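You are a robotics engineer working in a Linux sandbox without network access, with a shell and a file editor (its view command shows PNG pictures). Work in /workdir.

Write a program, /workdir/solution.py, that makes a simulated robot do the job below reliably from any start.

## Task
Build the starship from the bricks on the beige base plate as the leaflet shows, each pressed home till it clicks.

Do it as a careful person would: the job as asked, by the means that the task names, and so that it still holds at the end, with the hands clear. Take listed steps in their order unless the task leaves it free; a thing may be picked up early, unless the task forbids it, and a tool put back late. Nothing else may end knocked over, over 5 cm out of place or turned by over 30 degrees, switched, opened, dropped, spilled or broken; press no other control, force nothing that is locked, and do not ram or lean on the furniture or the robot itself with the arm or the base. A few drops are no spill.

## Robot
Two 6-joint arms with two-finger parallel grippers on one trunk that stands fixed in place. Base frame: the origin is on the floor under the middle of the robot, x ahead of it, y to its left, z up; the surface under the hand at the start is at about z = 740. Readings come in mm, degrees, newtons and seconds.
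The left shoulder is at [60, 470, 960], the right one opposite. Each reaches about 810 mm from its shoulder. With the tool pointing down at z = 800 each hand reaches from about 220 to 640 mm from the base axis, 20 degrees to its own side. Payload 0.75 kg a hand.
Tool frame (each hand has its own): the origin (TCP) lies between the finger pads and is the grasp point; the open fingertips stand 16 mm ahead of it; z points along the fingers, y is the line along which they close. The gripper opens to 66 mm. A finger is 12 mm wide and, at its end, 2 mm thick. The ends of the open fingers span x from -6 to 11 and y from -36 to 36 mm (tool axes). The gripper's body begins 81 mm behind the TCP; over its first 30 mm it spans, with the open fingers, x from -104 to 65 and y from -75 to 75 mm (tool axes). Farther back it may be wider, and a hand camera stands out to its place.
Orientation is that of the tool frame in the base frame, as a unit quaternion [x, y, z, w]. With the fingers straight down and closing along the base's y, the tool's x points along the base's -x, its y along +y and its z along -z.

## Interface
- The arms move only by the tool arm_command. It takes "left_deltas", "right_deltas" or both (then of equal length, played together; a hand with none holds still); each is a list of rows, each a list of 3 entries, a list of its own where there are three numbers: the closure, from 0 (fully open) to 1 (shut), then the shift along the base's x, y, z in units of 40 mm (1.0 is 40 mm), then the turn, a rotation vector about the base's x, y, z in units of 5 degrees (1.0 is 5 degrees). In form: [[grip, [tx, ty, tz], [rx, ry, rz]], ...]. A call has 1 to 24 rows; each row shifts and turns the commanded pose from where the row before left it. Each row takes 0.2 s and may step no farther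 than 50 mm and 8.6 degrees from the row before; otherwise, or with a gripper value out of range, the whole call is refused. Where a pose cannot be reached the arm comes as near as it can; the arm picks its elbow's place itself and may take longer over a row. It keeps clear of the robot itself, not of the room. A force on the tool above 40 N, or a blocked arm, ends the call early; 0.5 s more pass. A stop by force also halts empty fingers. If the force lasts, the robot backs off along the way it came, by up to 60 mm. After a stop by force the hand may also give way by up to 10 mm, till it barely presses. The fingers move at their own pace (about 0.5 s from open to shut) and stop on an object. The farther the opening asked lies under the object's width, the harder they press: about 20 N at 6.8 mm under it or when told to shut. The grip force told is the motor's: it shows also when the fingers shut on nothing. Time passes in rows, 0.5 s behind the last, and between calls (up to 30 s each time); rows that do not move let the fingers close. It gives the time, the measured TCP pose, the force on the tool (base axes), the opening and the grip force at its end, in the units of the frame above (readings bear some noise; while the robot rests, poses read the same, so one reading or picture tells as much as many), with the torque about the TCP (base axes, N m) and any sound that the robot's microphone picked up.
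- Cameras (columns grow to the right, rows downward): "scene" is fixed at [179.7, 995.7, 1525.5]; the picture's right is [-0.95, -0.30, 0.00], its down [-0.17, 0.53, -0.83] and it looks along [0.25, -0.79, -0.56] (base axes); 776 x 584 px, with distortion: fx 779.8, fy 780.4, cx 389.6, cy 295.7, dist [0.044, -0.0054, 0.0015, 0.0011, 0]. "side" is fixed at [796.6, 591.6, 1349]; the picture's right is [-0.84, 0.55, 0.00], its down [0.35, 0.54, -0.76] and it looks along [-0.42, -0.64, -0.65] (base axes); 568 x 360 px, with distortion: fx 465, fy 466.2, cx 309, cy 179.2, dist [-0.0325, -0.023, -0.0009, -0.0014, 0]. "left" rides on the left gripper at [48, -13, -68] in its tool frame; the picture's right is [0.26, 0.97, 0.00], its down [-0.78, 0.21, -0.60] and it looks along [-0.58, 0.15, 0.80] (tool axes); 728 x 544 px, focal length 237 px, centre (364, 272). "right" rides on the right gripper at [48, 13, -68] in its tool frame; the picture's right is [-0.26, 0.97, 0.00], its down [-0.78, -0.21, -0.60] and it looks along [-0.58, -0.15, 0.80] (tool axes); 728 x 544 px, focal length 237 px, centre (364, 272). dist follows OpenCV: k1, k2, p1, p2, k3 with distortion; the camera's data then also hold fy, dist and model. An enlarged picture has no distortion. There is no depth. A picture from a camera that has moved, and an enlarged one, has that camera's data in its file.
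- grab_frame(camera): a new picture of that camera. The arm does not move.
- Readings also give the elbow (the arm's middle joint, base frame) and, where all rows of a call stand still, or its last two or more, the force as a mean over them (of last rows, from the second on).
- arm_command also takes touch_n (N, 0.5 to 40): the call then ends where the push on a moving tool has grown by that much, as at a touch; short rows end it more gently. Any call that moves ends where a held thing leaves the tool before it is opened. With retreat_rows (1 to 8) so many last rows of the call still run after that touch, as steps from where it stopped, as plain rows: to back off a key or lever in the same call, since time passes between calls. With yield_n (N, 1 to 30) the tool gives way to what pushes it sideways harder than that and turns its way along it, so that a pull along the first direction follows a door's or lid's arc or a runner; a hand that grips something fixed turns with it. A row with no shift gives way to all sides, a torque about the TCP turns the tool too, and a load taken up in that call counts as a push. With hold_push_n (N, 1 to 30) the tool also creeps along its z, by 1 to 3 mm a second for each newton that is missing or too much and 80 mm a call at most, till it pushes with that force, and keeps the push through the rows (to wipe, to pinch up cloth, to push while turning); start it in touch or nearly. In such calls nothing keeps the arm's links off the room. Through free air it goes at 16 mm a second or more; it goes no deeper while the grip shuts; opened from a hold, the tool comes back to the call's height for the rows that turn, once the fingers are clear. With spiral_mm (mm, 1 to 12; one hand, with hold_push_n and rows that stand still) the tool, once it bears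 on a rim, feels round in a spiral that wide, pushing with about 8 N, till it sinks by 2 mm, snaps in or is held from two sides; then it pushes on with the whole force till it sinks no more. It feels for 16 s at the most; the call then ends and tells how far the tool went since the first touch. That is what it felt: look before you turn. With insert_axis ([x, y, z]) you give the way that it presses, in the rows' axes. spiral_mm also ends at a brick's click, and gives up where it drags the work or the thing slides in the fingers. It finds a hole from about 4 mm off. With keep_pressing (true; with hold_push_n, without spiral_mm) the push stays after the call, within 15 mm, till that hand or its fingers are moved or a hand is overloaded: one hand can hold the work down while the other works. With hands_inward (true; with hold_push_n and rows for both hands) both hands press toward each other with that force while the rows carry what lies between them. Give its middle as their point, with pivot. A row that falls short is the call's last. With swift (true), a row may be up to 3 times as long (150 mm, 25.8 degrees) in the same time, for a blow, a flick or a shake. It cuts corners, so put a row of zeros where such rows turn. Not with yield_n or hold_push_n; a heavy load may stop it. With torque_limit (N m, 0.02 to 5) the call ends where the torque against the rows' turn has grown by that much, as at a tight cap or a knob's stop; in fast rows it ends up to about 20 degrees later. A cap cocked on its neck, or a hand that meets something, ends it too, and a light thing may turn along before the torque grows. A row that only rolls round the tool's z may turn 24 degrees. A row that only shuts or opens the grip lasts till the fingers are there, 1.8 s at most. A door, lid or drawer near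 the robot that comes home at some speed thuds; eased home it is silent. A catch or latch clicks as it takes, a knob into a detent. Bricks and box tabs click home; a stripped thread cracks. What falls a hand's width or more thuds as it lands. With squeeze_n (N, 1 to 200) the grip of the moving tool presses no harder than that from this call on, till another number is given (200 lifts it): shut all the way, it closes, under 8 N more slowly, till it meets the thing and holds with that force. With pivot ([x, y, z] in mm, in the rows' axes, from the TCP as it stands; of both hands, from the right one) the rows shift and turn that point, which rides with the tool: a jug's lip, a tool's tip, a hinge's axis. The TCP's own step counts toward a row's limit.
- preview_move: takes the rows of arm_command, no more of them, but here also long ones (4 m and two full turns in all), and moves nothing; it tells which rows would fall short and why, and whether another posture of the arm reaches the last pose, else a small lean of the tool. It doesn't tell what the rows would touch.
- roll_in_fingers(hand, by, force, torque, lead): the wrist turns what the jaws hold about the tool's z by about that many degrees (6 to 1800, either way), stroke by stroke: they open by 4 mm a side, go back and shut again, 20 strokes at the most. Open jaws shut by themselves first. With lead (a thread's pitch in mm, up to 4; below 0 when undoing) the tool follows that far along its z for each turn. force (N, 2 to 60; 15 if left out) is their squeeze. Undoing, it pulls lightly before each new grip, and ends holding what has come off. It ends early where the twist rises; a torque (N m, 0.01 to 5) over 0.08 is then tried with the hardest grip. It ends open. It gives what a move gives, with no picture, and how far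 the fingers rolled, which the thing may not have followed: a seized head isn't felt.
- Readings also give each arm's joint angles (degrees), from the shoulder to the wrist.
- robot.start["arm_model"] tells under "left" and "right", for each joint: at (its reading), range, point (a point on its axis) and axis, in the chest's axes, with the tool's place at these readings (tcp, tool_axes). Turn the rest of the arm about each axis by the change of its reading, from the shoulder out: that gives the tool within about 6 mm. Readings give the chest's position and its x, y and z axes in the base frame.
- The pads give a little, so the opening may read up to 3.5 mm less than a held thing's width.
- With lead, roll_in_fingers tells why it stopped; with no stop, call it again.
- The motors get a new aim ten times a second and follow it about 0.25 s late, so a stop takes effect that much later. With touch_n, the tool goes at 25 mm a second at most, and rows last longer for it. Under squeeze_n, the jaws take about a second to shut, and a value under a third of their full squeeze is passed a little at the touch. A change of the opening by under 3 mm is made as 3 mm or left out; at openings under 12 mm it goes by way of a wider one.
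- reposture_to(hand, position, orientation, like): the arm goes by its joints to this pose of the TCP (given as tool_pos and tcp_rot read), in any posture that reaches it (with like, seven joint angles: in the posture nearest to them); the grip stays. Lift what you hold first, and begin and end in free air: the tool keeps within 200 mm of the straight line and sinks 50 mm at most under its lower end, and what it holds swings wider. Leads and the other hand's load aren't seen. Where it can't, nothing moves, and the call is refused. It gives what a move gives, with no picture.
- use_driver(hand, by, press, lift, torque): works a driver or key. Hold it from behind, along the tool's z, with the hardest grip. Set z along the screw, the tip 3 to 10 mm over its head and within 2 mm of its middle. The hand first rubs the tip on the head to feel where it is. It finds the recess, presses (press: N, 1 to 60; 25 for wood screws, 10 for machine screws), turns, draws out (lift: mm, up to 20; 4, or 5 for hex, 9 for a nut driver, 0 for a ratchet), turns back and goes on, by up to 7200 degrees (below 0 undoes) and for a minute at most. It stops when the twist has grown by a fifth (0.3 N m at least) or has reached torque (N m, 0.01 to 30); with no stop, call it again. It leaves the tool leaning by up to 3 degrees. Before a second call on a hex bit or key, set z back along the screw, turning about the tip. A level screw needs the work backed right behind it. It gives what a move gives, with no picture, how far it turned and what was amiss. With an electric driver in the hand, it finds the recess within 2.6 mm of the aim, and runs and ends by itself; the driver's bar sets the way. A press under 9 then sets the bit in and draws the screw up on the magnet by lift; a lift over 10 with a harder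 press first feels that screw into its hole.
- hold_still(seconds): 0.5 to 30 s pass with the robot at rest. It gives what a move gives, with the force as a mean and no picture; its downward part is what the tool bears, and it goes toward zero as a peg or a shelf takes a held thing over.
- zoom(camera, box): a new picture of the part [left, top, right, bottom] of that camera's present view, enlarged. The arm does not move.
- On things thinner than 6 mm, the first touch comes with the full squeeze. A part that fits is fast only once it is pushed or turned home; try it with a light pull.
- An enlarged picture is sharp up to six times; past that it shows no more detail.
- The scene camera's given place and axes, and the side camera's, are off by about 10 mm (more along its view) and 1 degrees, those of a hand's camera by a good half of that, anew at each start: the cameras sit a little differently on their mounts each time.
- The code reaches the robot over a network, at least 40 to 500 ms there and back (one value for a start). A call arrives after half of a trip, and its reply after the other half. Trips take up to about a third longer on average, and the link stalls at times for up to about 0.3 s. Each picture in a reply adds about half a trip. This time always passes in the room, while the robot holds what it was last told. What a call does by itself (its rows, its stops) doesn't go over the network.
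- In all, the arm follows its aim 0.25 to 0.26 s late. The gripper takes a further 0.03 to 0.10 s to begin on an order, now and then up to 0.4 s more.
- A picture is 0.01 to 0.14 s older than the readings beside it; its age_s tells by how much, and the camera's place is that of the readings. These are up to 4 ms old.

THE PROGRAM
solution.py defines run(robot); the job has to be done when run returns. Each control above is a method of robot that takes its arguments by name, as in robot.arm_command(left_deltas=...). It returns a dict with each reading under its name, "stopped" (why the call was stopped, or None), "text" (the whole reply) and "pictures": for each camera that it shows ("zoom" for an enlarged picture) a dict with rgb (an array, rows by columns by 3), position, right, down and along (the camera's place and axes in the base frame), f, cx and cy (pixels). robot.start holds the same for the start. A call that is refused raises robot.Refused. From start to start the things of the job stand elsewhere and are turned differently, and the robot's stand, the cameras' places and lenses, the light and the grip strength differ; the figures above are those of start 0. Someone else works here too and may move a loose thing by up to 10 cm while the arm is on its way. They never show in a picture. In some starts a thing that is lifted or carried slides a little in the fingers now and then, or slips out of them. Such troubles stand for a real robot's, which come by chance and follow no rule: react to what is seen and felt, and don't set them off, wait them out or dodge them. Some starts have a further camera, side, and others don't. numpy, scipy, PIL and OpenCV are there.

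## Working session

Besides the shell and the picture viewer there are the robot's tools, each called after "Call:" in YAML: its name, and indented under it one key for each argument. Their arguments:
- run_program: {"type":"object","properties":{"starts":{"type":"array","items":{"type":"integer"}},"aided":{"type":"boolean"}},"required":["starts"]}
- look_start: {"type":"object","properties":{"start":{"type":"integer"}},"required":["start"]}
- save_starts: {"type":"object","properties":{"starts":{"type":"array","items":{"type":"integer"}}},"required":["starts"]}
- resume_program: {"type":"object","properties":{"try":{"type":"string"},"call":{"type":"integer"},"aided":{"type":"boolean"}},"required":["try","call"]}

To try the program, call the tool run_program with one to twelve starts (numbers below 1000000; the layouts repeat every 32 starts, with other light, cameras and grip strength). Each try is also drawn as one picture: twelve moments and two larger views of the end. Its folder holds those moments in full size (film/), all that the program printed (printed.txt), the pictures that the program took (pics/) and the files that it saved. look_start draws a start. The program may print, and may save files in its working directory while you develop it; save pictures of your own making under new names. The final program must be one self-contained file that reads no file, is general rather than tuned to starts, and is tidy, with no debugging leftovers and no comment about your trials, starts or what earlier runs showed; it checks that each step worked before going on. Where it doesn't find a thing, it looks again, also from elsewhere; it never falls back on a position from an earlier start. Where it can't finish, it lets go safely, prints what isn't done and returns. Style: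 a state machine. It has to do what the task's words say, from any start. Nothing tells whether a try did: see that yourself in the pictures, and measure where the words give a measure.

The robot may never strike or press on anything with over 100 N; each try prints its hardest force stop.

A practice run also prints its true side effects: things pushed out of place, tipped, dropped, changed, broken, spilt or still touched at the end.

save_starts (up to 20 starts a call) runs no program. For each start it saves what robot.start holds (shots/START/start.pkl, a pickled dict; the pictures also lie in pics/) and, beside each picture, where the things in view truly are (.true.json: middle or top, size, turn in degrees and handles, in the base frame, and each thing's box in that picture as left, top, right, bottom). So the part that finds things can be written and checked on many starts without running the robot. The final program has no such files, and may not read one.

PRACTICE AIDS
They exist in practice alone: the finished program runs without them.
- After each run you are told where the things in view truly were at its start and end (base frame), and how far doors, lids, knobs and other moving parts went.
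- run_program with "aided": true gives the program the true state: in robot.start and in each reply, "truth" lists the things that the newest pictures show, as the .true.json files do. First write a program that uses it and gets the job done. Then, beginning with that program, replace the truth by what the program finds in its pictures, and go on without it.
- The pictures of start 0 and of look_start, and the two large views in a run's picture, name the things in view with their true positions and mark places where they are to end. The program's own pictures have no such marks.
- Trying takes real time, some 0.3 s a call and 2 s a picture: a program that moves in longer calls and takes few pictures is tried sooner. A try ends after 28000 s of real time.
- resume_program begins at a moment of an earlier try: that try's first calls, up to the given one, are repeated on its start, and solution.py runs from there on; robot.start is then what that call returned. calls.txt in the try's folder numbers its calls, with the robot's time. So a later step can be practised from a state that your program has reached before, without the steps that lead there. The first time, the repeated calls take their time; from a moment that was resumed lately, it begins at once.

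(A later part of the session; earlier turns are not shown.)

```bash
        for cell in sorted(self.cells, key=lambda cell: cell[1] * self.arm.sign < 0):
            self.use(self.nearest_arm(cell))
            self.face(cell, 330, 0, -(0.5, 0.0, 1.0)[searches % 3] * self.arm.chain.bearing(cell))
            chart.add(self.arm.look(around(cell, 125, 160)), cell)
        if scene.board is None and not scene.take_over(chart):
            return self.search
        ignored = scene.clutter | chart.filled(apply(scene.plate, PLATE.corners), 8)
        self.spots += [spot for spot in chart.spots(ignored, 0.05 if searches < 2 else 0.02)[:45]
                       if searches > 1 or np.linalg.norm(scene.board_corners - spot, axis=1).min() > 12]
        return self.identify

    def identify(self):
        """Looks closely at each spot that no known brick explains."""
        scene, searches = self.scene, self.tries["search"]
        distance, span, swing = (160, 60, 30 * (searches % 3 - 1)) if searches else (240, 150, 0)
        while True:
            self.spots = [spot for spot in self.spots if searches == 4 or not scene.explains(spot)]
            if not self.spots:
                return self.choose if self.home is not None else self.lay_out
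            first = min(self.spots, key=lambda spot: np.linalg.norm(spot - self.arm.tool[:3, 3])
                        + 1000 * (self.nearest_arm(spot) is not self.arm))
            near = [np.linalg.norm(spot - first) < span for spot in self.spots]
            group = list(itertools.compress(self.spots, near))
            self.spots = [spot for spot, taken in zip(self.spots, near) if not taken]
            self.use(self.nearest_arm(first))
            self.face((np.min(group, axis=0) + np.max(group, axis=0)) / 2, distance, swing=swing)
            for spot in group:
                if searches == 4 or not scene.explains(spot):
                    self.note_brick(self.arm.look(around(spot, 45, 45)), spot, 20)

    def lay_out(self):
        """Chooses which way the ship points on the plate, and where the plate is kept while it is built."""
        self.scene.plate, self.home = self.planner.lay_out()
        return self.choose

    def search(self):
        """Looks again for what is missing: first near its last place, then everywhere, at last afresh."""
        if not self.again("search", 6):
            return self.finish
        scene, searches, place = self.scene, self.tries["search"], self.last_place
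        doubtful = [brick for brick in scene.bricks if searches in (3, 5) or scene.doubts(brick)]
        scene.bricks = [brick for brick in scene.bricks if brick not in doubtful]
        self.spots = [brick.pose[:3, 3] for brick in doubtful] + [place] * (place is not None)
        self.cells = CELLS
        if searches == 1:
            self.cells = [cell for cell in CELLS if place is not None and (np.abs(cell - place)[:2] < (170, 240)).all()]
        self.use(self.nearest_arm(scene.plate[:3, 3]))
        picture = self.find_plate()
        if picture is not None:
            self.spots += scene.strays(picture)
        return self.survey

    # ---- States: taking a brick ----

    def choose(self):
        """Picks the easiest part of the step that is due, unless another brick has to be moved first."""
        scene, self.last_place = self.scene, None
        left = [part for part in LEAFLET if part not in scene.built]
        if not left or not self.again("choose", 25):
            return self.finish
        options = [(brick, part) for part in left for brick in scene.bricks
                   if part.step == left[0].step and same_kind(brick, part)]
        strays = [brick for brick in scene.bricks if scene.on_plate(brick)]
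        if strays:
            options = [option for option in options if strays == [option[0]]] or [(brick, None) for brick in strays]
        plans = [plan for plan in itertools.starmap(self.planner.picking, options) if plan.cost < np.inf]
        if not plans:
            return self.search
        self.plan = min(plans, key=lambda plan: plan.cost + 0.3 * (plan.arm is not self.arm))
        if self.plan.cramped and self.again("clear", 3):
            plans = [self.planner.picking(brick, None) for brick in scene.neighbours(self.plan.brick)]
            self.plan = min([plan for plan in plans if plan.cost < np.inf and not plan.cramped],
                            key=lambda plan: plan.cost, default=self.plan)
        self.tries["inspect"] = 0
        return self.inspect

    def inspect(self):
        """Makes sure of the brick from just above it, and plans the grip anew."""
        plan, place = self.plan, self.plan.brick.pose[:3, 3]
        self.use(plan.arm)
        self.arm.set_opening(min(max(plan.opening, 44.0), FULL_OPENING))
        self.travel(backed_off(plan.brick.pose @ plan.askew, 32))
        brick = self.note_brick(self.arm.look(around(place, 42, 42)), place, 16, plan.brick)
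        if brick is None:
            return self.search
        if not same_kind(brick, plan.brick):
            return self.choose
        self.plan = self.planner.picking(brick, plan.part, self.arm)
        if self.plan.cost == np.inf or self.plan.cramped > plan.cramped:
            return self.choose
        change = difference(brick.pose @ self.plan.askew, plan.brick.pose @ plan.askew)
        if self.plan.arm is self.arm and np.linalg.norm(change[3:]) < 20:
            return self.grasp
        return self.inspect if self.again("inspect", 3) else self.choose

    def grasp(self):
        plan, arm, brick = self.plan, self.arm, self.plan.brick
        seen = shifted(brick.pose, self.correction)
        arm.glide(backed_off(seen @ plan.askew, 28), pause=0)
        arm.move_fingers(min(plan.opening, FULL_OPENING))
        for height in (13.0, 1.0):
            arm.glide(backed_off(seen @ plan.askew, height), stride=5)
            fit = fit_brick(arm.look(apply(seen, 1.6 * brick.shape.corners)).unmasked(), brick, seen, arm.fingers())
            if fit.share < 0.4:
                return self.missed
            seen = pose(seen[:3, :3], fit.pose[:3, 3])
        arm.settle(seen @ plan.askew, TIPS, np.array([1.5, 1.5, 0.8, 2.5, 2.5, 4]), rounds=5)
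        arm.move_fingers(0.0)
        if arm.opening < 7:
            return self.missed
        self.held, self.correction = inverse(plan.held), inverse(arm.tool) @ seen
        self.scene.bricks.remove(brick)
        arm.loaded = True
        return self.weigh

    def missed(self):
        plan = self.plan
        plan.brick.failed.append(plan.brick.pose @ plan.askew)
        self.let_go(plan.opening)
        return self.note_released()

    def weigh(self):
        """Lifts the brick, sees how it sits in the fingers, and decides whether it can be pressed on like that."""
        plan, arm, brick = self.plan, self.arm, self.plan.brick
        taken_at = arm.tool
        arm.glide(shifted(taken_at, Z * 28), stride=7)
        picture = arm.look(apply(arm.tool @ self.held, 1.6 * brick.shape.corners))
        if not self.measure_hold(picture, [self.held, self.correction]):
            arm.glide(taken_at, stride=7)
            return self.missed
        if plan.part is None:
            return self.set_down
        cost, self.cell = (column[0] for column in self.planner.placing(arm, inverse(self.held)[None], plan.part))
        if cost > SET_DOWN and cost > self.planner.setting_down(arm, brick, self.held, plan.part)[0]:
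            return self.set_down
        self.clicks, self.tries["land"], self.tries["press"], self.tries["tamp"] = arm.clicks, 0, 0, 0
        return self.approach

    def set_down(self):
        """Puts the brick on a free spot, turned so that it is easier to take from there."""
        arm, brick = self.arm, self.plan.brick
        target = self.planner.setting_down(arm, brick, self.held, self.plan.part)[1]
        self.travel(shifted(target, Z * 14))
        arm.glide(shifted(target, -Z), stride=4, learn=False)
        brick.pose = arm.tool @ self.held
        self.let_go(arm.opening + 12)
        brick.pose = self.scene.fallen(brick)
        return self.note_released()

    def dropped(self):
        """The brick has left the fingers: it is looked for below them."""
        self.last_place = np.r_[apply(self.arm.tool, self.held[:3, 3])[:2], BOARD_Z + 5]
        self.let_go(RELEASE_OPENING)
        self.tries["search"] = 0
        return self.search

    # ---- States: pressing it on ----

    def approach(self):
        self.touched_at = None
        if self.again("land", 7):
            self.travel(self.over_cell(35))
            if self.watch(wide=True):
                return self.land
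            if self.find_plate() is not None and self.tries["land"] < 3:
                return self.approach
        return self.set_down

    def land(self):
        """Comes down on the studs; beside another part, it comes down clear of it and then moves up to it."""
        arm, self.touched_at = self.arm, None
        if not self.again("land", 7):
            return self.set_down
        if self.seat.height < 8:
            arm.glide(shifted(arm.tool, Z * 12), stride=6, pause=0, learn=False)
        arm.glide(self.over_cell(12, 3.0), stride=8, pause=1)
        if not self.watch():
            return self.approach
        arm.glide_through([self.over_cell(4, 3.0), self.over_cell(1.5, -0.8), self.over_cell(-2.5, -0.8)],
                          stride=3, pause=1, learn=False)
        if not self.watch():
            return self.approach
        self.landing_height, self.tries["rub"] = self.seat.height, 0
        return self.rub

    def rub(self):
        """Twists the brick to and fro on the studs, under a light load, till they enter it."""
        seat, shape = self.seat, self.plan.brick.shape
        if np.linalg.norm(seat.riding) > 2.4 or seat.height > 5 or seat.tilt > 6 or not self.again("rub", 7):
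            return self.land
        toward = -0.3 * self.scene.plate[:3, :3] @ self.scene.away_from_neighbour(self.plan.part)
        shift = toward - seat.riding - 1.5 * Z * (seat.height > 2.4)
        self.arm.wiggle(apply(self.held, BOTTOM), shift, -seat.yaw, min(7 - shape.length / 2, 6))
        if not self.watch():
            return self.approach
        if self.seat.misfit < 0.45 and (seat.misfit < 0.45 or self.seat.height < min(self.landing_height, 1.9) - 0.3):
            return self.press
        return self.rub

    def press(self):
        """Counts the studs once more, then presses harder and harder till the brick clicks or slides in the fingers."""
        arm, held, point = self.arm, self.held, apply(self.held, BOTTOM)
        if not self.watch(wide=True) or self.seat.misfit > 2:
            return self.approach
        slid = False
        for force in (20, 26, 31, 35):
            arm.push(-Z * force, point)
            if arm.clicks > self.clicks:
                break
            slid = not self.watch() or np.linalg.norm(difference(self.held, held)[:3]) > 1.0
            if slid:
                break
        arm.push(-Z * 3, point)
        if arm.clicks == self.clicks and not slid and self.again("press", 1) and self.watch():
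            return self.rub
        return self.release

    def release(self):
        """Lets go; if the plate has wandered and the brick is fast, it first slides the plate back by the brick."""
        arm, scene, shape = self.arm, self.scene, self.plan.brick.shape
        drift = difference(self.home, scene.plate) * (1, 1, 0, 0, 0, 1)
        if arm.clicks > self.clicks and (np.linalg.norm(drift[:2]) > 12 or abs(drift[5]) > 7):
            on_hand = inverse(arm.tool) @ scene.plate
            arm.glide(nudged(scene.plate, drift) @ inverse(on_hand), stride=3, learn=False)
            scene.plate = arm.tool @ on_hand
        self.plan.brick.pose = arm.tool @ self.held
        self.let_go(RELEASE_OPENING + 2 * (shape.form == "round"))
        return self.verify

    def verify(self):
        """A part is done when it has clicked and is seen in its place."""
        arm, scene, brick = self.arm, self.scene, self.plan.brick
        picture = arm.look(apply(scene.plate, PLATE_CORNERS))
        if not self.track(picture.without([apply(brick.pose, brick.shape.extremes)], 1.0), scene.plate, True):
            picture = self.find_plate()
            if picture is None:
                return self.finish
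        fit = fit_brick(picture, brick, scene.plate @ self.cell, [(s, scene.plate @ p, 0.0) for s, p in scene.parts()[1:]])
        self.measure_seat(fit.pose, picture.eye)
        in_place = fit.share > 0.4 and self.seat.misfit < 1.5 and abs(self.seat.yaw) < 6 and self.seat.tilt < 8
        if in_place and arm.clicks > self.clicks:
            scene.built.append(self.plan.part)
            self.tries.clear()
            return self.choose
        if in_place and self.again("tamp", 2):
            return self.tamp
        return self.note_released()

    def tamp(self):
        """Presses on the top of the brick with the fingertips."""
        arm, shape = self.arm, self.plan.brick.shape
        rotation = inverse(self.held)[:3, :3]
        corners = np.array([[x, 0, TIP] for x in TIP_X])
        share = np.clip(0.5 + np.diff(corners @ rotation.T, axis=0)[0, 2] / -3, 0, 1)
        point = corners[0] + share * (corners[1] - corners[0])
        top = np.r_[shape.studs.mean(0), HEIGHT / 2 + STUD_HEIGHT + ENGAGED]
        target = self.scene.plate @ self.cell @ pose(rotation, top - rotation @ point)
        arm.move_fingers(6.4)
        arm.glide(shifted(target, Z * 6), stride=8)
        arm.settle(shifted(target, Z * 4), point, np.array([1.5, 1.2, 2.5, 3, 3, 5]), rounds=4)
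        arm.glide(shifted(target, -Z * 2), stride=3, learn=False)
        for force in (24, 31, 37, 46):
            if not arm.push(-Z * force, point) or arm.clicks > self.clicks:
                break
        arm.push(np.zeros(3), point, Z * 3)
        self.plan.brick.pose = self.scene.plate @ self.cell
        arm.glide(shifted(target, Z * 34), stride=10, learn=False)
        arm.move_fingers(44.0)
        return self.verify

    def finish(self):
        """Puts down what is held, takes the hands away and tells what is not done."""
        if self.arm.loaded:
            self.set_down()
        self.park()
        for part in LEAFLET:
            if part not in self.scene.built:
                print(f"Not done: {part}.")


def run(robot):
    Builder(robot).run()
EOF
python3 - <<'EOF'
p='/workdir/src/d_arm.py'; s=open(p).read()
old=s[s.index("    def glide(self, target, stride=20.0, **options):"):s.index("    def travel(self")]
s=s.replace(old,'''    def glide(self, target, **options):
        return self.glide_through([target], **options)

    def glide_through(self, targets, stride=20.0, **options):
        """Goes straight from one target to the next."""
        path = [self.joints]
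        for start, target in zip([self.tool, *targets], targets):
            step = difference(target, start)
            count = int(max(np.linalg.norm(step[:3]) / stride, np.linalg.norm(step[3:]) / 6)) + 1
            for k in range(1, count + 1):
                path.append(self.joints_for(nudged(start, step * k / count), path[-1]))
        return self.follow(np.array(path[1:]), **options)

''')
old=s[s.index("    def swing(self, target):"):s.index("    def move_fingers(self")]
s=s.replace(old,'''    def wiggle(self, point, shift, yaw, swing):
        """Twists to and fro about the upright through the point, while that takes a shift and a yaw."""
        start, aims = self.chain.tool(self.aim) @ pose(None, point), [self.aim]
        for row, angle in enumerate([0.8, 1, -0.6, -1] * 5 + [0.3, 0], 1):
            step = np.r_[shift, 0, 0, yaw] * min(1, row / 8) + np.r_[np.zeros(5), swing * angle]
            aims.append(self.chain.solve(nudged(start, step) @ pose(None, -point), aims[-1]))
        return self.play(np.array(aims[1:]))

    def swing(self, target):
        """Goes to the target by the joints, through free air."""
        joints = self.joints_for(target)
        aim = joints + self.slack.lead(np.sign(joints - self.joints))
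        self.slack.learn(np.zeros(6), None, np.abs(joints - self.joints)[1:5].sum())
        tool = self.chain.tool(aim)
        try:
            self.note(self.robot.reposture_to(
                hand=self.side, position=tool[:3, 3].tolist(),
                orientation=Rotation.from_matrix(tool[:3, :3]).as_quat().tolist(), like=np.insert(aim, 2, 0.0).tolist()))
            self.aim = aim
        except self.robot.Refused:
            self.glide(target)

''')
open(p,'w').write(s)

p='/workdir/src/e_finding.py'; s=open(p).read()
s=s.replace('''    scale = 1.6
    view = picture.aimed(guess[:3, 3], 85 + reach, scale)''','''    scale = min(1.6, 70 / reach)
    view = picture.aimed(guess[:3, 3], 85 + reach, scale)''')
open(p,'w').write(s)

p='/workdir/src/f_chart.py'; s=open(p).read()
s=s.replace('''def colour_misfits(''','''def fit_brick(picture, brick, guess, blockers):
    """A known brick's pose near a guess. Dark bricks look a little too small, and so too far away."""
    fit = fit_pose(picture, [(brick.shape, np.eye(4))], guess, [3] * 3 + [4] * 3, [2, 1.2, 0.8, 0.5, 0.4, 0.3], blockers)
    shrink = {"black": 0.013, "dark grey": 0.011, "red": 0.004}.get(brick.colour, 0.0)
    fit.pose = shifted(fit.pose, shrink * (picture.eye - fit.pose[:3, 3]))
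    return fit


def colour_misfits(''')
s=s.replace('''    def __init__(self, plate):
        self.plate, self.built, self.bricks = plate, [], []
''','''    def __init__(self):
        self.plate, self.built, self.bricks = None, [], []
''')
s=s.replace("self.board = self.rim = self.clutter = None","self.board = self.board_corners = self.rim = self.clutter = None")
s=s.replace('''    def free_spots(self):''','''    def explains(self, spot):
        """Whether a known brick lies at this spot."""
        return any(brick.shape.contains(apply(inverse(brick.pose), np.r_[spot[:2], brick.pose[2, 3]]), 5.0)
                   for brick in self.bricks)

    def doubts(self, brick):
        """Whether a brick was seen poorly, or there are too many of its kind."""
        needed = sum(same_kind(brick, part) for part in LEAFLET if part not in self.built)
        return brick.share < 0.62 or sum(same_kind(brick, other) for other in self.bricks) > needed

    def on_plate(self, brick):
        return np.abs(apply(inverse(self.plate) @ brick.pose, brick.shape.corners)[:, :2]).max(1).min() < PLATE_HALF - 5

    def neighbours(self, brick):
        return [other for other in self.bricks if other is not brick
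                and np.linalg.norm(other.pose[:3, 3] - brick.pose[:3, 3]) < other.shape.high[0] + brick.shape.high[0] + 25]

    def away_from_neighbour(self, part):
        """The direction on the plate away from the built part that a part abuts; zero if there is none."""
        own = apply(part.cell, part.shape.corners)
        for other in self.built:
            corners = apply(other.cell, other.shape.corners)
            gaps = np.maximum(own.min(0) - corners.max(0), corners.min(0) - own.max(0))
            if gaps[:2].max() < 1 and np.sort(gaps)[1] < -1 and gaps[2] < -1:
                return (gaps > 0) * np.sign(part.cell[:3, 3] - other.cell[:3, 3])
        return np.zeros(3)

    def strays(self, picture):
        """The spots where something lies on the plate that isn't built there."""
        view = picture.overhead(self.plate, 60, 2.0)
        bare = view.covered([apply(self.plate, PLATE.corners)], -4) & (view.free > 0)
        bare &= ~view.covered([apply(self.plate @ where, shape.extremes) for shape, where in self.parts()[1:]], 3)
        smooth = cv2.GaussianBlur(view.rgb, (0, 0), 3.0)
        brightness = smooth.sum(2) + 1
        hue = smooth / brightness[..., None]
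        odd = ((np.abs(hue - np.median(hue[bare], axis=0)).max(2) > 0.04) | (brightness < 0.45 * np.median(brightness[bare])))
        middles = cv2.connectedComponentsWithStats(cv2.morphologyEx(np.uint8(odd & bare), cv2.MORPH_OPEN, disc(11)))[3]
        return [view.on_level(middle, self.plate[2, 3] + 6) for middle in middles[1:]]

    def free_spots(self):''')
s=s.replace('''    def rested(self, brick, eye, without=None):''','''    def rested(self, brick, eye):''')
s=s.replace("self.relief(place, without).drop","self.relief(place).drop")
s+='''
    def fallen(self, brick):
        """The pose in which a brick that is let go just above a level surface comes to rest."""
        rotation, place = brick.pose[:3, :3], brick.pose[:3, 3]
        rotation = turn_onto(rotation @ nearest_down(brick.shape, roll_out(brick.shape, -rotation[2])), -Z) @ rotation
        return pose(rotation, place - Z * self.relief(place).drop(apply(pose(rotation, place), brick.shape.outline)))
'''
open(p,'w').write(s)

p='/workdir/src/g_plan.py'; s=open(p).read()
old=s[s.index("def roll_out(shape, downs):"):s.index("def flips_left(")]
s=s.replace(old,'')
s=s.replace('''    def placing(self, arm, grips, part):''','''    def lay_out(self):
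        """The best of the plate's four turns, and a pose close to that where the arms reach all parts well."""
        start, options = levelled(self.scene.plate), []
        relief = Relief(self.scene.ground, start[:3, 3], self.scene.solids())
        rim = PLATE.points[~PLATE.detail] * (1.05, 1.05, 0)
        shifts = [np.zeros(3)] + [turn(Z * direction) @ X * length for direction in range(0, 360, 45) for length in (12, 24)]
        for shift, yaw in itertools.product(shifts, (0, 8, -8, 15, -15)):
            moved = nudged(start, np.r_[shift, 0, 0, yaw])
            in_the_way = np.abs(relief.gaps(apply(moved, rim), relief.heights) - PLATE_THICKNESS).max() > 2
            effort = 0.04 * np.linalg.norm(shift) + 0.06 * abs(yaw) + (0.7 + 3 * in_the_way) * bool(yaw or shift.any())
            options += [(self.plate_cost(moved @ quarter) + effort, start @ quarter, moved @ quarter)
                        for quarter in yawed((0, 90, 180, 270))]
        return min(options, key=lambda option: option[0])[1:]

    def placing(self, arm, grips, part):''')
open(p,'w').write(s)
p='/workdir/src/e_finding.py'; s=open(p).read()
s=s.replace("def rotations_of(",old+"def rotations_of(")
open(p,'w').write(s)
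EOF
cat > dev/trace.py <<'EOF'


# ---- development only: logging ----
import pickle, time, traceback
np.set_printoptions(precision=1, suppress=True, linewidth=220)
LOG = open('log.txt', 'w'); PICS = []; T0 = time.time(); CALLS = [0]; TAG = ['']; B = [None]; STATS = Counter()
STOP_AFTER = 99
def log(*a):
    print('[%d]' % CALLS[0], *a, file=LOG); LOG.flush()
def wrap_(cls, name):
    def deco(f):
        inner = getattr(cls, name)
        def g(self, *a, **k): return f(inner, self, *a, **k)
        g.__name__ = name; setattr(cls, name, g)
    return deco
def bname(b): return '%s %s' % (b.colour, b.shape.name)
def tilt_of(T): return np.degrees(np.arctan2(-T[2, 0], -T[2, 2]))
def scene_state():
    b = B[0]; s = b.scene
    return dict(plate=s.plate, built=[LEAFLET.index(p) for p in s.built], bricks=[(k.colour, k.shape.name, k.pose) for k in s.bricks], held=b.held, cell=b.cell, loaded=b.arm.loaded,
                brick=b.plan and (b.plan.brick.colour, b.plan.brick.shape.name, b.plan.brick.pose))
@wrap_(Arm, 'zoom')
def _(inner, self, box):
    p = inner(self, box); CALLS[0] += 1
    PICS.append(dict(n=CALLS[0], side=self.side, focal=p.focal, centre=p.centre, camera=p.camera, tool=self.tool, opening=self.opening,
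                     joints=self.joints.copy(), offsets=self.offsets.copy(), mount=self.mount.copy(), tag=TAG[0], before=scene_state()))
    return p
@wrap_(Arm, 'note')
def _(inner, self, reply):
    if reply is not self.robot.start: CALLS[0] += 1
    inner(self, reply)
    if reply.get('heard'): log('     HEARD', reply['heard'])
    if reply.get('stopped'): log('     STOPPED', reply['stopped'][:110]); STATS['stop'] += 1
    extra = {k: v for k, v in reply.items() if not k.startswith(('left', 'right', 'chest', 'text', 'time', 'truth', 'pictures', 'arm_model', 'heard', 'stop')) and v}
    if extra: log('     reply', str(extra)[:300])
@wrap_(Arm, 'travel')
def _(inner, self, target, *a):
    r = inner(self, target, *a); m = self.miss(target, TIPS)
    if np.linalg.norm(m[:3]) > 6 or np.linalg.norm(m[3:]) > 3: log('     travel miss', m, 'joints', self.joints.round())
    return r
@wrap_(Arm, 'settle')
def _(inner, self, target, point, *a, **k):
    n = CALLS[0]; r = inner(self, target, point, *a, **k); log('   settle', r, CALLS[0] - n, self.miss(target, point)); return r
@wrap_(Arm, 'push')
def _(inner, self, force, *a, **k):
    r = inner(self, force, *a, **k); log('   push', -force[2], 'F', self.reading('force')); return r
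@wrap_(Arm, 'calibrate_camera')
def _(inner, self):
    r = inner(self); log('   camera', r, difference(self.mount, self.told_mount)); return r
@wrap_(Scene, 'identify')
def _(inner, self, picture, spot, reach, known=None):
    t = time.process_time(); r = inner(self, picture, spot, reach, known)
    PICS[-1].update(spot=spot, reach=reach, found=r and (r.colour, r.shape.name, r.pose))
    log('   id', spot.round(), 'none' if r is None else '%s %.2f %s down %s' % (bname(r), r.share, r.pose[:3, 3] - spot, -r.pose[2, :3]), '%.1fs' % (time.process_time() - t))
    return r
@wrap_(Builder, 'track')
def _(inner, self, picture, guess, wide):
    r = inner(self, picture, guess, wide); f = rate_pose(picture, self.scene.parts(), self.scene.plate)
    PICS[-1].update(plate=self.scene.plate); TRACK[0] = 'pl %.2f %.2f %s' % (f.share, f.outline, difference(self.scene.plate, guess)[[0, 1, 2, 5]]) + (' LOST' * (not r))
    return r
TRACK = ['']
@wrap_(Builder, 'measure_hold')
def _(inner, self, picture, guesses):
    r = inner(self, picture, guesses); PICS[-1].update(fit=self.arm.tool @ self.held); d = difference(self.held, guesses[0])
    if len(guesses) > 1 or not r or np.linalg.norm(d[:3]) > 0.7: log('   hold', r, '%.2f' % self.plan.brick.share, d, 'w', self.arm.opening, self.arm.reading('grip_force'))
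    return r
@wrap_(Builder, 'measure_seat')
def _(inner, self, where, eye):
    inner(self, where, eye); s = self.seat; PICS[-1].update(fit=where); R = turn(-Z * heading_of(-self.arm.tool[:3, 0]))
    log('   seat h %.2f' % s.height, 'ride', (R @ s.riding)[:2], 'mis %.2f yaw %.1f tilt %.1f' % (s.misfit, s.yaw, s.tilt), 'b %.2f' % self.plan.brick.share, TRACK[0], 'Fz', self.arm.reading('force')[2])
@wrap_(Builder, 'find_plate')
def _(inner, self):
    old = self.scene.plate; r = inner(self); log('   find_plate', r is not None, difference(self.scene.plate, old)); return r
@wrap_(Planner, 'setting_down')
def _(inner, self, arm, *a):
    r = inner(self, arm, *a); log('   setting_down %.1f' % r[0], r[1][:3, 3].round(), 'tilt %d heading %d' % (tilt_of(r[1]), heading_of(-r[1][:3, 0]))); return r
def traced(name):
    @wrap_(Builder, name)
    def _(inner, self):
        B[0] = self; TAG[0] = name; STATS[name] += 1; p = self.plan; info = ''
        if name in ('inspect', 'grasp'):
            T = p.brick.pose @ p.askew
            info = '%s for %s at %s: %s cost %.1f%s tilt %d heading %d twist %d opening %d' % (bname(p.brick), p.part and LEAFLET.index(p.part), p.brick.pose[:3, 3].round(), p.arm.side, p.cost, '!' * int(p.cramped), tilt_of(T), heading_of(-T[:3, 0]), np.linalg.norm(difference(p.held, p.askew)[3:]), p.opening)
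            if name == 'grasp': info += ' corr %s' % self.correction
        if name == 'approach': info = 'cost %.1f' % self.planner.placing(self.arm, inverse(self.held)[None], p.part)[0][0]
        if name == 'choose':
            info = 'built %d, loose %d' % (len(self.scene.built), len(self.scene.bricks))
            if self.home is not None: info += ' drift %s' % difference(self.scene.plate, self.home)[[0, 1, 5]]
            if len(self.scene.built) >= STOP_AFTER: return self.finish
        if name == 'survey': info = '%s %s' % (self.arms[0].offsets, self.arms[1].offsets)
        if name != 'rub': log(name.upper(), 't=%d' % self.arm.reply['time'], info)
        r = inner(self)
        if name == 'lay_out':
            log('   home', difference(self.home, self.scene.plate), 'cost %.1f' % self.planner.plate_cost(self.home), 'missing', [bname(p) for p in LEAFLET if sum(same_kind(p, b) for b in self.scene.bricks) < sum(same_kind(p, q) for q in LEAFLET)])
            s = self.scene; pickle.dump((s.board, s.rim, s.clutter, s.ground, s.board_corners), open('scene.pkl', 'wb'))
        return r
for name_ in 'calibrate_cameras calibrate_arms survey identify lay_out search choose inspect grasp missed weigh set_down dropped approach land rub press release verify tamp finish'.split(): traced(name_)
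def run(robot):
    b = Builder(robot); B[0] = b
    try: b.run()
    except Exception: log(traceback.format_exc()); print('CRASH', traceback.format_exc()[-300:])
    finally:
        pickle.dump(PICS, open('pics.pkl', 'wb'))
        line = 'built %d t=%d real=%d ' % (len(b.scene.built), b.arm.reply['time'], time.time() - T0) + ' '.join('%s=%d' % (k, STATS[k]) for k in 'grasp missed set_down dropped search land rub press tamp stop'.split())
        log(line); print(line)
EOF
cat > dev/short.py <<'EOF'
STOP_AFTER = 3
def _finish(self):
    if self.arm.loaded: self.set_down()
    self.park()
Builder.finish = _finish
EOF
sed -i 's/S=Scene(pose(turn(Z\*tp\[.yaw.\]),(\*tp\[.centre.\]\[:2\],PLATE_Z)))/S=Scene(); S.plate=pose(turn(Z*tp["yaw"]),(*tp["centre"][:2],PLATE_Z))/' dev/p1.py
cat > dev/p2.py <<'EOF'
from p1 import *
for s in (1,2,9,11,12,13,17,18,26):
    arms,S=world(s); P=Planner(S,arms); t=time.time(); a,b=P.lay_out(); print(s,'%.1f -> %.1f'%(P.plate_cost(a),P.plate_cost(b)),difference(b,a),'%.1fs'%(time.time()-t))
S.built=[]
for p in LEAFLET: print(S.away_from_neighbour(p),end=' '); S.built.append(p)
EOF
cd dev; python3 p2.py; cd ..; ./build.sh dev/trace.py dev/short.py; python3 -m pyflakes solution.py 2>&1 | head
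```

```text
1 3.3 -> 3.3 [0. 0. 0. 0. 0. 0.] 0.4s
2 5.5 -> 3.3 [-16.97  16.97   0.     0.     0.     0.  ] 0.4s
9 0.1 -> 0.1 [0. 0. 0. 0. 0. 0.] 0.4s
11 0.6 -> 0.6 [0. 0. 0. 0. 0. 0.] 0.4s
12 1.2 -> 1.2 [0. 0. 0. 0. 0. 0.] 0.4s
13 1.9 -> 1.9 [0. 0. 0. 0. 0. 0.] 0.4s
17 1.8 -> 1.8 [0. 0. 0. 0. 0. 0.] 0.4s
18 12.0 -> 5.1 [-16.97 -16.97   0.     0.     0.   -15.  ] 0.4s
26 1.1 -> 1.1 [0. 0. 0. 0. 0. 0.] 0.4s
[0. 0. 0.] [1. 0. 0.] [1. 0. 0.] [0. 0. 0.] [0. 0. 0.] [1. 0. 0.] [1. 0. 0.] [0. 0. 0.] [0. 1. 0.] [1. 0. 0.] [-1.  0.  0.] [1. 0. 0.] [-1. -0.  0.] [-1.  0.  0.] [0. 0. 0.] [1. 0. 0.] [0. 0. 0.] [0. 0. 0.] [0. 0. 0.] 2275 solution.py
python3.13: No module named pyflakes
```

Call:
run_program:
  starts: [0,9,13]
  aided: true

```text
start 0: the program ran to its end; ended at 1022 s after 434 calls; force stops 1, the hardest at 40 N; side effects: none; picture: runs/022_start0/film.png
truly, at the start (base frame, mm): beige base plate middle [450.0, 104.0, 751.0], turned 63.0 degrees; dark grey two-by-four brick middle [354.0, -260.0, 755.0], turned -74.0 degrees; dark grey two-by-four brick middle [499.0, -225.0, 755.0], turned 4.0 degrees; white two-by-three sloped brick middle [582.0, -1.0, 755.0], turned -33.0 degrees; white two-by-four brick middle [325.0, 52.0, 751.0], turned 133.0 degrees; white two-by-four brick middle [303.0, -51.0, 746.0], turned 133.0 degrees; red two-by-two sloped brick middle [432.0, 213.0, 755.0], turned 6.0 degrees; red two-by-two sloped brick middle [335.0, -333.0, 746.0], turned 66.0 degrees; grey two-by-six brick middle [548.0, -109.0, 755.0], turned -44.0 degrees; grey two-by-six brick middle [483.0, 220.0, 755.0], turned 87.0 degrees; black two-by-two brick middle [427.0, 271.0, 755.0], turned -90.0 degrees; white two-by-three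 brick middle [283.0, -154.0, 746.0], turned 157.0 degrees; white two-by-two sloped brick middle [472.0, -32.0, 755.0], turned 172.0 degrees; black round brick middle [468.0, -151.0, 755.0], turned 102.0 degrees; black round brick middle [458.0, 268.0, 755.0], turned 19.0 degrees; red two-by-four brick middle [304.0, 151.0, 746.0], turned -113.0 degrees
truly, at the end (base frame, mm): beige base plate middle [505.0, 62.0, 751.0], turned 73.0 degrees; dark grey two-by-four brick middle [387.0, 25.0, 755.0], turned 106.0 degrees; dark grey two-by-four brick middle [482.0, 69.0, 758.0], turned 163.0 degrees; white two-by-three sloped brick middle [581.0, -1.0, 755.0], turned -33.0 degrees; white two-by-four brick middle [325.0, 52.0, 751.0], turned 133.0 degrees; white two-by-four brick middle [303.0, -51.0, 746.0], turned 133.0 degrees; red two-by-two sloped brick middle [431.0, 213.0, 755.0], turned 6.0 degrees; red two-by-two sloped brick middle [335.0, -333.0, 746.0], turned 66.0 degrees; grey two-by-six brick middle [548.0, -109.0, 755.0], turned -44.0 degrees; grey two-by-six brick middle [482.0, 221.0, 755.0], turned 87.0 degrees; black two-by-two brick middle [426.0, 272.0, 755.0], turned -90.0 degrees; white two-by-three brick middle [283.0, -154.0, 746.0], turned 157.0 degrees; white two-by-two sloped brick middle [472.0, -32.0, 755.0], turned 172.0 degrees; black round brick middle [468.0, -151.0, 755.0], turned 102.0 degrees; black round brick middle [457.0, 268.0, 755.0], turned 19.0 degrees; red two-by-four brick middle [304.0, 151.0, 746.0], turned -113.0 degrees
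built 1 t=1021 real=1855 grasp=13 missed=8 set_down=3 dropped=2 search=3 land=1 rub=2 press=1 tamp=1 stop=3

start 9: the program ran to its end; ended at 2007 s after 915 calls; force stops 0; side effects: none; picture: runs/022_start9/film.png
truly, at the start (base frame, mm): beige base plate middle [471.0, -144.0, 751.0], turned -85.0 degrees; dark grey two-by-four brick middle [557.0, -309.0, 755.0], turned -1.0 degrees; dark grey two-by-four brick middle [375.0, -449.0, 755.0], turned -102.0 degrees; white two-by-three sloped brick middle [287.0, -163.0, 746.0], turned 117.0 degrees; white two-by-four brick middle [603.0, -138.0, 755.0], turned -176.0 degrees; white two-by-four brick middle [422.0, -281.0, 755.0], turned 161.0 degrees; red two-by-two sloped brick middle [444.0, 32.0, 755.0], turned 9.0 degrees; red two-by-two sloped brick middle [338.0, -248.0, 743.0], turned 82.0 degrees; grey two-by-six brick middle [594.0, -72.0, 755.0], turned 136.0 degrees; grey two-by-six brick middle [512.0, 14.0, 755.0], turned 169.0 degrees; black two-by-two brick middle [425.0, 66.0, 755.0], turned -87.0 degrees; white two-by-three brick middle [454.0, -482.0, 746.0], turned -110.0 degrees; white two-by-two sloped brick middle [303.0, -109.0, 746.0], turned -39.0 degrees; black round brick middle [611.0, -176.0, 755.0], turned 112.0 degrees; black round brick middle [482.0, 67.0, 755.0], turned 134.0 degrees; red two-by-four brick middle [351.0, -72.0, 755.0], turned 91.0 degrees
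truly, at the end (base frame, mm): beige base plate middle [396.0, -177.0, 751.0], turned -31.0 degrees; dark grey two-by-four brick middle [383.0, -198.0, 758.0], turned 59.0 degrees; dark grey two-by-four brick middle [390.0, 17.0, 755.0], turned -120.0 degrees; white two-by-three sloped brick middle [287.0, -163.0, 746.0], turned 117.0 degrees; white two-by-four brick middle [603.0, -137.0, 755.0], turned -176.0 degrees; white two-by-four brick middle [422.0, -281.0, 755.0], turned 161.0 degrees; red two-by-two sloped brick middle [444.0, 32.0, 755.0], turned 9.0 degrees; red two-by-two sloped brick middle [338.0, -248.0, 743.0], turned 82.0 degrees; grey two-by-six brick middle [594.0, -72.0, 755.0], turned 136.0 degrees; grey two-by-six brick middle [513.0, 14.0, 755.0], turned 169.0 degrees; black two-by-two brick middle [425.0, 66.0, 755.0], turned -87.0 degrees; white two-by-three brick middle [454.0, -482.0, 746.0], turned -110.0 degrees; white two-by-two sloped brick middle [303.0, -109.0, 746.0], turned -39.0 degrees; black round brick middle [611.0, -176.0, 755.0], turned 112.0 degrees; black round brick middle [482.0, 67.0, 755.0], turned 134.0 degrees; red two-by-four brick middle [351.0, -72.0, 755.0], turned 91.0 degrees
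built 1 t=2006 real=2747 grasp=26 missed=0 set_down=25 dropped=0 search=0 land=3 rub=4 press=2 tamp=0 stop=0

start 13: the program ran to its end; ended at 2222 s after 983 calls; force stops 0; side effects: none; picture: runs/022_start13/film.png
truly, at the start (base frame, mm): beige base plate middle [467.0, -60.0, 751.0], turned -102.0 degrees; dark grey two-by-four brick middle [340.0, -38.0, 755.0], turned -11.0 degrees; dark grey two-by-four brick middle [636.0, 65.0, 746.0], turned 90.0 degrees; white two-by-three sloped brick middle [287.0, -265.0, 746.0], turned -47.0 degrees; white two-by-four brick middle [530.0, -251.0, 755.0], turned 87.0 degrees; white two-by-four brick middle [585.0, -178.0, 755.0], turned 82.0 degrees; red two-by-two sloped brick middle [429.0, 124.0, 755.0], turned -92.0 degrees; red two-by-two sloped brick middle [281.0, -216.0, 746.0], turned -19.0 degrees; grey two-by-six brick middle [303.0, -119.0, 746.0], turned -85.0 degrees; grey two-by-six brick middle [483.0, 120.0, 755.0], turned 87.0 degrees; black two-by-two brick middle [427.0, 171.0, 755.0], turned -90.0 degrees; white two-by-three brick middle [533.0, -307.0, 755.0], turned -31.0 degrees; white two-by-two sloped brick middle [517.0, 160.0, 755.0], turned -99.0 degrees; black round brick middle [324.0, -386.0, 746.0], turned -85.0 degrees; black round brick middle [480.0, 188.0, 755.0], turned 95.0 degrees; red two-by-four brick middle [554.0, 40.0, 755.0], turned -175.0 degrees
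truly, at the end (base frame, mm): 
built 0 t=2222 real=4270 grasp=22 missed=0 set_down=22 dropped=0 search=2 land=17 rub=28 press=2 tamp=0 stop=0
```

```bash
cd /workdir; head -c 11000 runs/022_start9/log.txt | cut -c1-190
```

```text
[0] CALIBRATE_CAMERAS t=0 
[5]    camera True [ 4.4  1.4 -0.9 -0.7 -0.1  0.1]
[8]    camera True [ 0.  -4.4  2.4  0.1 -0.2  0.2]
[8] CALIBRATE_ARMS t=9 
[9]      travel miss [ 0.4  2.4 -5.5 -0.1  0.2 -0.2] joints [46. 27. 57. -3. 86. 16.]
[19]      travel miss [-1.1  1.  -6.2 -0.   0.1  0.2] joints [36. 45. 56.  4. 81.  2.]
[27]      travel miss [  80.  -112.8   31.7    0.     1.    -0. ] joints [ 53.  62.  26.   6.  84. -44.]
[30]      travel miss [ 0.1 -2.3 10.6 -0.5 -0.6 -0.6] joints [ 73.  63.  45. -54.  54.  83.]
[32]      travel miss [-1.3 -0.9 11.  -0.5 -0.6 -0.5] joints [55. 48. 57.  1. 40. -1.]
[35] CALIBRATE_ARMS t=77 
[40]      travel miss [  82.8 -116.    46.6   -1.3    0.2   -0.7] joints [ 54.  63.  28.   6.  83. -43.]
[43]      travel miss [-0.2 -2.4 12.1 -0.5 -0.6 -1.2] joints [ 73.  63.  44. -54.  54.  83.]
[45]      travel miss [-0.2 -0.1 17.6 -1.3 -1.1 -0.7] joints [56. 49. 56.  1. 41. -1.]
[47]      travel miss [ 0.1 -0.7  9.3 -0.9 -1.1 -0.7] joints [56. 56. 54.  1. 28. -1.]
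[49]      travel miss [-5.5  3.4 -3.2  0.1  0.1 -0.6] joints [ 17. -17. 123.   0.  74.  17.]
[62] CALIBRATE_ARMS t=150 
[81]      travel miss [-0.1 -0.7  6.6 -0.4 -1.  -0.1] joints [ 36.  54.  53.  45.  54. -75.]
[84]      travel miss [ 1.9 -1.  11.3 -0.5 -0.5 -1.1] joints [ 64.  52.  54. -34.  54.  69.]
[86]      travel miss [-1.   0.2 13.7 -0.8 -1.2 -0.7] joints [51. 41. 67.  2. 42. -1.]
[88]      travel miss [-0.5 -0.7  6.1 -0.4 -0.8 -0.7] joints [51. 50. 57.  2. 39. -1.]
[89] SURVEY t=216 [ 0.5  0.2 -0.2 -1.   2.1 -0.4] [ 1.5  0.5 -0.2 -4.4  1.3 -2.9]
[94]      travel miss [-1.7  0.5  7.1 -0.2 -1.1 -1. ] joints [31. 33. 59. -4. 70. 20.]
[96]      travel miss [-1.5 -3.4  9.4  0.  -1.1 -0.8] joints [-0. 29. 63.  1. 79.  1.]
[100]      travel miss [-5.8 -0.1 -3.2  0.   0.  -0.5] joints [  1. -20. 121.   1.  77.   0.]
[114] IDENTIFY t=262 
[116]    id [347. -64. 752.] red 2x4 0.90 [-1.8 -8.2  1.3] down [-0.  0. -1.] 1.3s
[117]    id [ 333. -246.  752.] red 2x2 slope 0.90 [  0.2  -2.9 -11.2] down [ 0.6 -0.   0.8] 1.2s
[118]    id [ 295. -109.  752.] white 2x2 slope 0.76 [ 1.6 -0.5 -7.3] down [ 0. -0. -1.] 1.2s
[119]    id [ 285. -171.  752.] white 2x3 slope 0.72 [-4.   7.3 -5.9] down [-0.  0. -1.] 2.8s
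[121]    id [ 551. -309.  752.] dark grey 2x4 0.84 [ 1.5 -0.8 -0.1] down [-0. -0. -1.] 1.2s
[122]    id [ 409. -279.  752.] white 2x4 0.88 [ 8.3 -4.1  1.9] down [ 0.  0. -1.] 1.1s
[123]      travel miss [-4.4 -0.5 -5.4 -0.1  0.8 -0.1] joints [ -2. -10. 129.   5.  46.   1.]
[124]    id [ 372. -456.  752.] dark grey 2x4 0.80 [-1.2  5.2  0.5] down [ 0. -0. -1.] 1.1s
[125]    id [ 451. -477.  752.] white 2x3 0.63 [-4.1 -5.8 -3.5] down [-0.1 -0.  -1. ] 6.4s
[127]    id [ 605. -135.  752.] white 2x4 0.87 [-8.3 -3.5  0.7] down [ 0.  0. -1.] 1.0s
[128]    id [581. -58. 752.] grey 2x6 0.89 [  6.5 -14.5   0.7] down [-0.  0. -1.] 1.1s
[129]    id [ 607. -177.  752.] black round 0.75 [-1.3  0.  -2.6] down [ 0. -0. -1.] 2.6s
[131]    id [495.  16. 752.] grey 2x6 0.88 [11.  -2.9  1.8] down [ 0.  0. -1.] 1.1s
[132]    id [439.  31. 752.] red 2x2 slope 0.74 [-1.2 -1.   3.8] down [-0. -0. -1.] 1.0s
[133]    id [421.  63. 752.] black 2x2 0.88 [-2.7  2.9 -0.6] down [-0. -0. -1.] 1.0s
[134]    id [571.  15. 752.] red 2x2 slope 0.80 [-2.7  1.9  3.2] down [-0.1  0.  -1. ] 1.1s
[135]    id [402. -34. 752.] red 2x4 0.99 [ -0.5 -11.8  -1.8] down [ 0.1  1.  -0. ] 0.9s
[136]    id [477.  66. 752.] black round 0.82 [-1.5  2.9 -2. ] down [-0. -0. -1.] 1.1s
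[137]    id [531.  59. 752.] white 2x3 slope 0.79 [-0.2  8.7  4.4] down [-0.1 -0.  -1. ] 1.1s
[139]    id [729. -29. 752.] white 2x2 slope 0.72 [ 3.8  3.6 13.2] down [0.8 0.  0.6] 2.5s
[140]    id [772. -66. 752.] white 2x3 slope 0.68 [ -8.3  -5.5 -13.4] down [ 0.1  0.8 -0.5] 6.4s
[144]    id [669. 201. 752.] blue 2x2 slope 0.80 [ 0.3 -1.5 -8.7] down [-0.  0. -1.] 1.2s
[144] LAY_OUT t=339 
[144]    home [0. 0. 0. 0. 0. 0.] cost 1.9 missing ['red 2x2 slope', 'red 2x2 slope', 'red 2x2 slope', 'red 2x2 slope']
[144] CHOOSE t=339 built 0, loose 21 drift [0. 0. 0.]
[144] INSPECT t=339 dark grey 2x4 for 0 at [ 551. -310.  754.]: right cost 0.6 tilt 0 heading 0 twist 0 opening 24
[147]    id [ 551. -310.  754.] dark grey 2x4 0.83 [ 0.3  0.8 -1.9] down [ 0. -0. -1.] 1.1s
[147] GRASP t=348 dark grey 2x4 for 0 at [ 550. -309.  754.]: right cost 0.6 tilt 0 heading 0 twist 0 opening 24 corr [ 0.7 -0.1 -1.9]
[158]    settle False 5 [-1.1 -0.2 -1.6 -0.1  0.4 -0. ]
[159] WEIGH t=364 
[161]    hold True 0.81 [ 1.5  0.1  1.5 -0.   1.3  0.1] w 14.7 29.1
[161] APPROACH t=366 cost 2.8
[163]    seat h 36.79 ride [16.9 -2.6] mis 17.49 yaw 0.0 tilt 0.5 b 0.76 pl 0.74 0.80 [ 0.1  0.6 -1.1  0. ] Fz 0.5
[163] LAND t=371 
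[165]    seat h 12.19 ride [ 6.2 -0.3] mis 6.58 yaw -0.2 tilt 0.5 b 0.77 pl 0.73 0.69 [-0.  -0.2 -0.   0.1] Fz 0.6
[167]    seat h 1.84 ride [-0.2  0.1] mis 0.13 yaw 0.1 tilt 0.2 b 0.75 pl 0.74 0.77 [ 0.2  0.8 -0.1  0.1] Fz 7.8
[170]    seat h 1.57 ride [-0.4  0.2] mis 0.10 yaw 0.4 tilt 0.8 b 0.74 pl 0.74 0.82 [ 1.6 -0.3 -0.2 -1.1] Fz 7.5
[170] PRESS t=384 
[171]    seat h 1.43 ride [-0.3  0.1] mis 0.07 yaw 0.2 tilt 0.6 b 0.73 pl 0.74 0.73 [-0.  0.  0.  0.] Fz 7.5
[172]    push 20.0 F [-5.0, -3.0, 19.0]
[173]    seat h 1.62 ride [-0.4  0.1] mis 0.08 yaw 0.2 tilt 1.0 b 0.75 pl 0.76 0.82 [-0.2  0.1 -0.4  0.1] Fz 19.0
[174]    push 26.0 F [3.3, 1.5, 23.3]
[175]    seat h 1.53 ride [-0.4  0.1] mis 0.06 yaw 0.0 tilt 0.9 b 0.76 pl 0.76 0.82 [-0.1  0.1 -0.1  0. ] Fz 23.3
[176]      HEARD click
[176]    push 31.0 F [-1.8, -0.2, 24.2]
[177]    push 3.0 F [0.0, 1.5, 2.9]
[177] RELEASE t=392 
[179] VERIFY t=395 
[180]    seat h 0.68 ride [-0.7  0.1] mis 0.41 yaw 0.1 tilt 0.6 b 0.76 pl 0.75 0.83 [ 0.  -0.1  1.  -0. ] Fz -3.8
[180] CHOOSE t=395 built 1, loose 20 drift [ 2.9  0.6 -0.7]
[180] INSPECT t=395 dark grey 2x4 for 1 at [ 370. -451.  754.]: right cost 4.1 tilt 9 heading 77 twist 0 opening 24
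[183]    id [ 370. -451.  754.] dark grey 2x4 0.80 [-1.  -1.5 -1.8] down [ 0.  0. -1.] 1.2s
[183] GRASP t=403 dark grey 2x4 for 1 at [ 369. -453.  754.]: right cost 4.1 tilt 10 heading 77 twist 0 opening 24 corr [ 0.3  0.9 -1.8]
[194]    settle False 5 [-0.8  0.5 -0.6  2.2 -0.5 -0.2]
[195] WEIGH t=419 
[197]    hold True 0.82 [-1.5  0.2  0.4 -0.7 -2.  -0.1] w 14.7 28.6
[197] APPROACH t=421 cost 2.9
[200]    seat h 32.43 ride [20.9 -3.5] mis 21.68 yaw -0.3 tilt 0.9 b 0.76 pl 0.75 0.93 [-0.   0.1 -0.5  0. ] Fz 1.7
[200] LAND t=429 
[202]    seat h 10.20 ride [ 7.2 -0.9] mis 7.75 yaw 0.0 tilt 0.6 b 0.79 pl 0.77 0.88 [-0.   0.   0.1  0. ] Fz 2.1
[204]    seat h 1.60 ride [ 1.1 -0.9] mis 1.88 yaw 0.1 tilt 0.2 b 0.70 pl 0.75 0.87 [ 0.5  0.1 -0.3  0. ] Fz 10.2
[207]    seat h 1.79 ride [-3.  -0.7] mis 2.57 yaw -0.3 tilt 0.3 b 0.73 pl 0.74 0.66 [ 4.4  0.6 -0.   0. ] Fz 7.3
[207] LAND t=442 
[210]    seat h 13.75 ride [10.3 -1. ] mis 10.82 yaw 0.0 tilt 0.7 b 0.80 pl 0.73 0.57 [-0.6 -0.6  0.5 -0. ] Fz 2.3
[212]    seat h 1.90 ride [ 0.1 -0.4] mis 0.79 yaw 0.3 tilt 0.3 b 0.76 pl 0.73 0.62 [ 0.2  0.5 -0.3  0. ] Fz 9.5
[215]    seat h 1.59 ride [-0.2  0.2] mis 0.30 yaw 1.1 tilt 0.9 b 0.73 pl 0.73 0.63 [ 0.7 -0.   0.1 -3.2] Fz 6.6
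[215] PRESS t=455 
[216]    seat h 1.99 ride [ 7.6 -0. ] mis 8.16 yaw 1.0 tilt 0.2 b 0.65 pl 0.74 0.91 [-8.   0.   0.   0.1] Fz 6.6
[216] APPROACH t=455 cost 2.7
[218]    hold True 0.66 [-0.4 -0.2  0.6  0.5 -0.4 -0. ] w 14.7 28.8
[218]    seat h 34.31 ride [24.1 -4.4] mis 25.01 yaw 0.0 tilt 0.7 b 0.66 pl 0.12 0.16 [0. 0. 0. 0.] LOST Fz 1.1
[226]    find_plate False [0. 0. 0. 0. 0. 0.]
[226] SET_DOWN t=483 
[226]    setting_down 12.0 [ 394. -164.  771.] tilt 5 heading 59
[231]    id [ 393. -162.  754.] dark grey 2x4 0.64 [ 0.1 -0.8  3.1] down [-0.  0. -1.] 6.3s
[231] CHOOSE t=495 built 1, loose 20 drift [ 0.3  1.5 -3.8]
[231] INSPECT t=495 dark grey 2x4 for 1 at [ 394. -162.  754.]: right cost 2.7 tilt 10 heading 59 twist 0 opening 24
[233]    id [ 394. -162.  754.] dark grey 2x4 0.70 [-1.1 -1.2  3.3] down [-0.  0. -1.] 2.6s
[233] GRASP t=504 dark grey 2x4 for 1 at [ 394. -162.  754.]: right cost 2.8 tilt 9 heading 59 twist 0 opening 24 corr [-1.1 -1.5  3.3]
[239]    settle True 0 [ 0.4  0.6 -0.5  0.   0.1 -0.1]
[240] WEIGH t=516 
[242]    hold True 0.78 [-0.8  0.1  0.4  0.2  0.1 -0. ] w 14.7 28.6
[242] APPROACH t=518 cost 2.3
[244]    seat h 34.03 ride [23.7 -3.3] mis 24.48 yaw 0.2 tilt 0.5 b 0.68 pl 0.12 0.14 [0. 0. 0. 0.] LOST Fz 1.7
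[252]    find_plate False [0. 0. 0. 0. 0. 0.]
[252] SET_DOWN t=548 
[252]    setting_down 16.0 [ 395. -163.  772.] tilt 5 heading 59
[257]    id [ 396. -164.  754.] dark grey 2x4 0.69 [ 0.3 -0.7  3.6] down [ 0.  0. -1.] 2.5s
[257] CHOOSE t=560 built 1, loose 20 drift [ 0.3  1.5 -3.8]
[257] INSPECT t=560 dark grey 2x4 for 1 at [ 397. -163.  754.]: right cost 2.7 tilt 10 heading 59 twist 0 opening 24
[259]    id [ 397. -163.  754.] dark grey 2x4 0.72 [-1.2 -1.1  3.5] down [ 0. -0. -1.] 2.5s
[259] GRASP t=566 dark grey 2x4 for 1 at [ 397. -163.  754.]: right cost 2.8 tilt 9 heading 59 twist 0 opening 24 corr [-1.2 -1.5  3.5]
[266]    settle True 1 [-0.6 -0.3 -0.4  0.1  0.1  0.2]
[267] WEIGH t=578 
[269]    hold True 0.83 [-0.8  0.2  0.5 -1.1  0.2 -0.8] w 14.7 29.2
[269] APPROACH t=581 cost 2.8
[271]    seat h 33.89 ride [23.2 -4.5] mis 24.16 yaw -1.2 tilt 1.1 b 0.75 pl 0.05 0.05 [0. 0. 0. 0.] LOST Fz 2.5
[279]    find_plate False [0. 0. 0. 0. 0. 0.]
[279] SET_DOWN t=610 
[279]    setting_down 20.1 [382.  16. 770.] tilt 10 heading 59
[284]    id [382.  17. 754.] dark grey 2x4 0.75 [-0.5 -1.8  1.5] down [ 0.  0. -1.] 1.3s
[284] CHOOSE t=623 built 1, loose 20 drift [ 0.3  1.5 -3.8]
[284] INSPECT t=623 dark grey 2x4 for 1 at [382.  15. 754.]: right cost 3.0 tilt 9 heading 59 twist 0 opening 24
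[286]    id [382.  15. 754.] dark grey 2x4 0.76 [-0.8 -0.3  1. ] down [ 0.  0. -1.] 1.3s
[286] GRASP t=627 dark grey 2x4 for 1 at [381.  16. 754.]: right cost 3.0 tilt 9 heading 60 twist 0 opening 24 corr [-0.3 -0.4  1. ]
[295]    settle True 3 [ 0.  -0.3 -0.3 -0.1  0.  -0.2]
[296] WEIGH t=641 
[298]    hold True 0.84 [-0.6  0.2  1.3 -0.3  0.3  0.4] w 14.7 28.5
[298] APPROACH t=643 cost 3.7
[300]    seat h 37.07 ride [26.7 -4.9] mis 27.65 yaw 0.3 tilt 0.6 b 0.74 pl 0.05 0.05 [0. 0. 0. 0.] LOST Fz 0.8
[308]    find_plate False [0. 0. 0. 0. 0. 0.]
[308] SET_DOWN t=674 
[308]    setting_down 24.1 [382.  16. 771.] tilt 10 heading 59
[313]    id [383.  16. 754.] dark grey 2x4 0.76 [-0.7 -1.5  1.3] down [ 0.  0. -1.] 1.4s
[313] CHOOSE t=687 built 1, loose 20 drift [ 0.3  1.5 -3.8]
[313] INSPECT t=687 dark grey 2x4 for 1 at [383.  15. 754.]: right cost 3.0 tilt 9 heading 59 twist 0 opening 24
[315]    id [383.  15. 754.] dark grey 2x4 0.76 [-0.4 -0.3  0.7] down [ 0.  0. -1.] 1.4s
[315] GRASP t=691 dark grey 2x4 for 1 at [383.  15. 754.]: right cost 3.0 tilt 9 heading 59 twist 0 opening 24 corr [-0.2 -0.3  0.7]
[326]    settle True 5 [-0.2 -0.1  0.4 -0.2  0.5 -0.1]
[327] WEIGH t=708 
[329]    hold True 0.83 [-1.   0.2 -0.2 -0.4  0.7  0.4] w 14.7 28.9
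[329] APPROACH t=710 cost 2.6
[331]   
```

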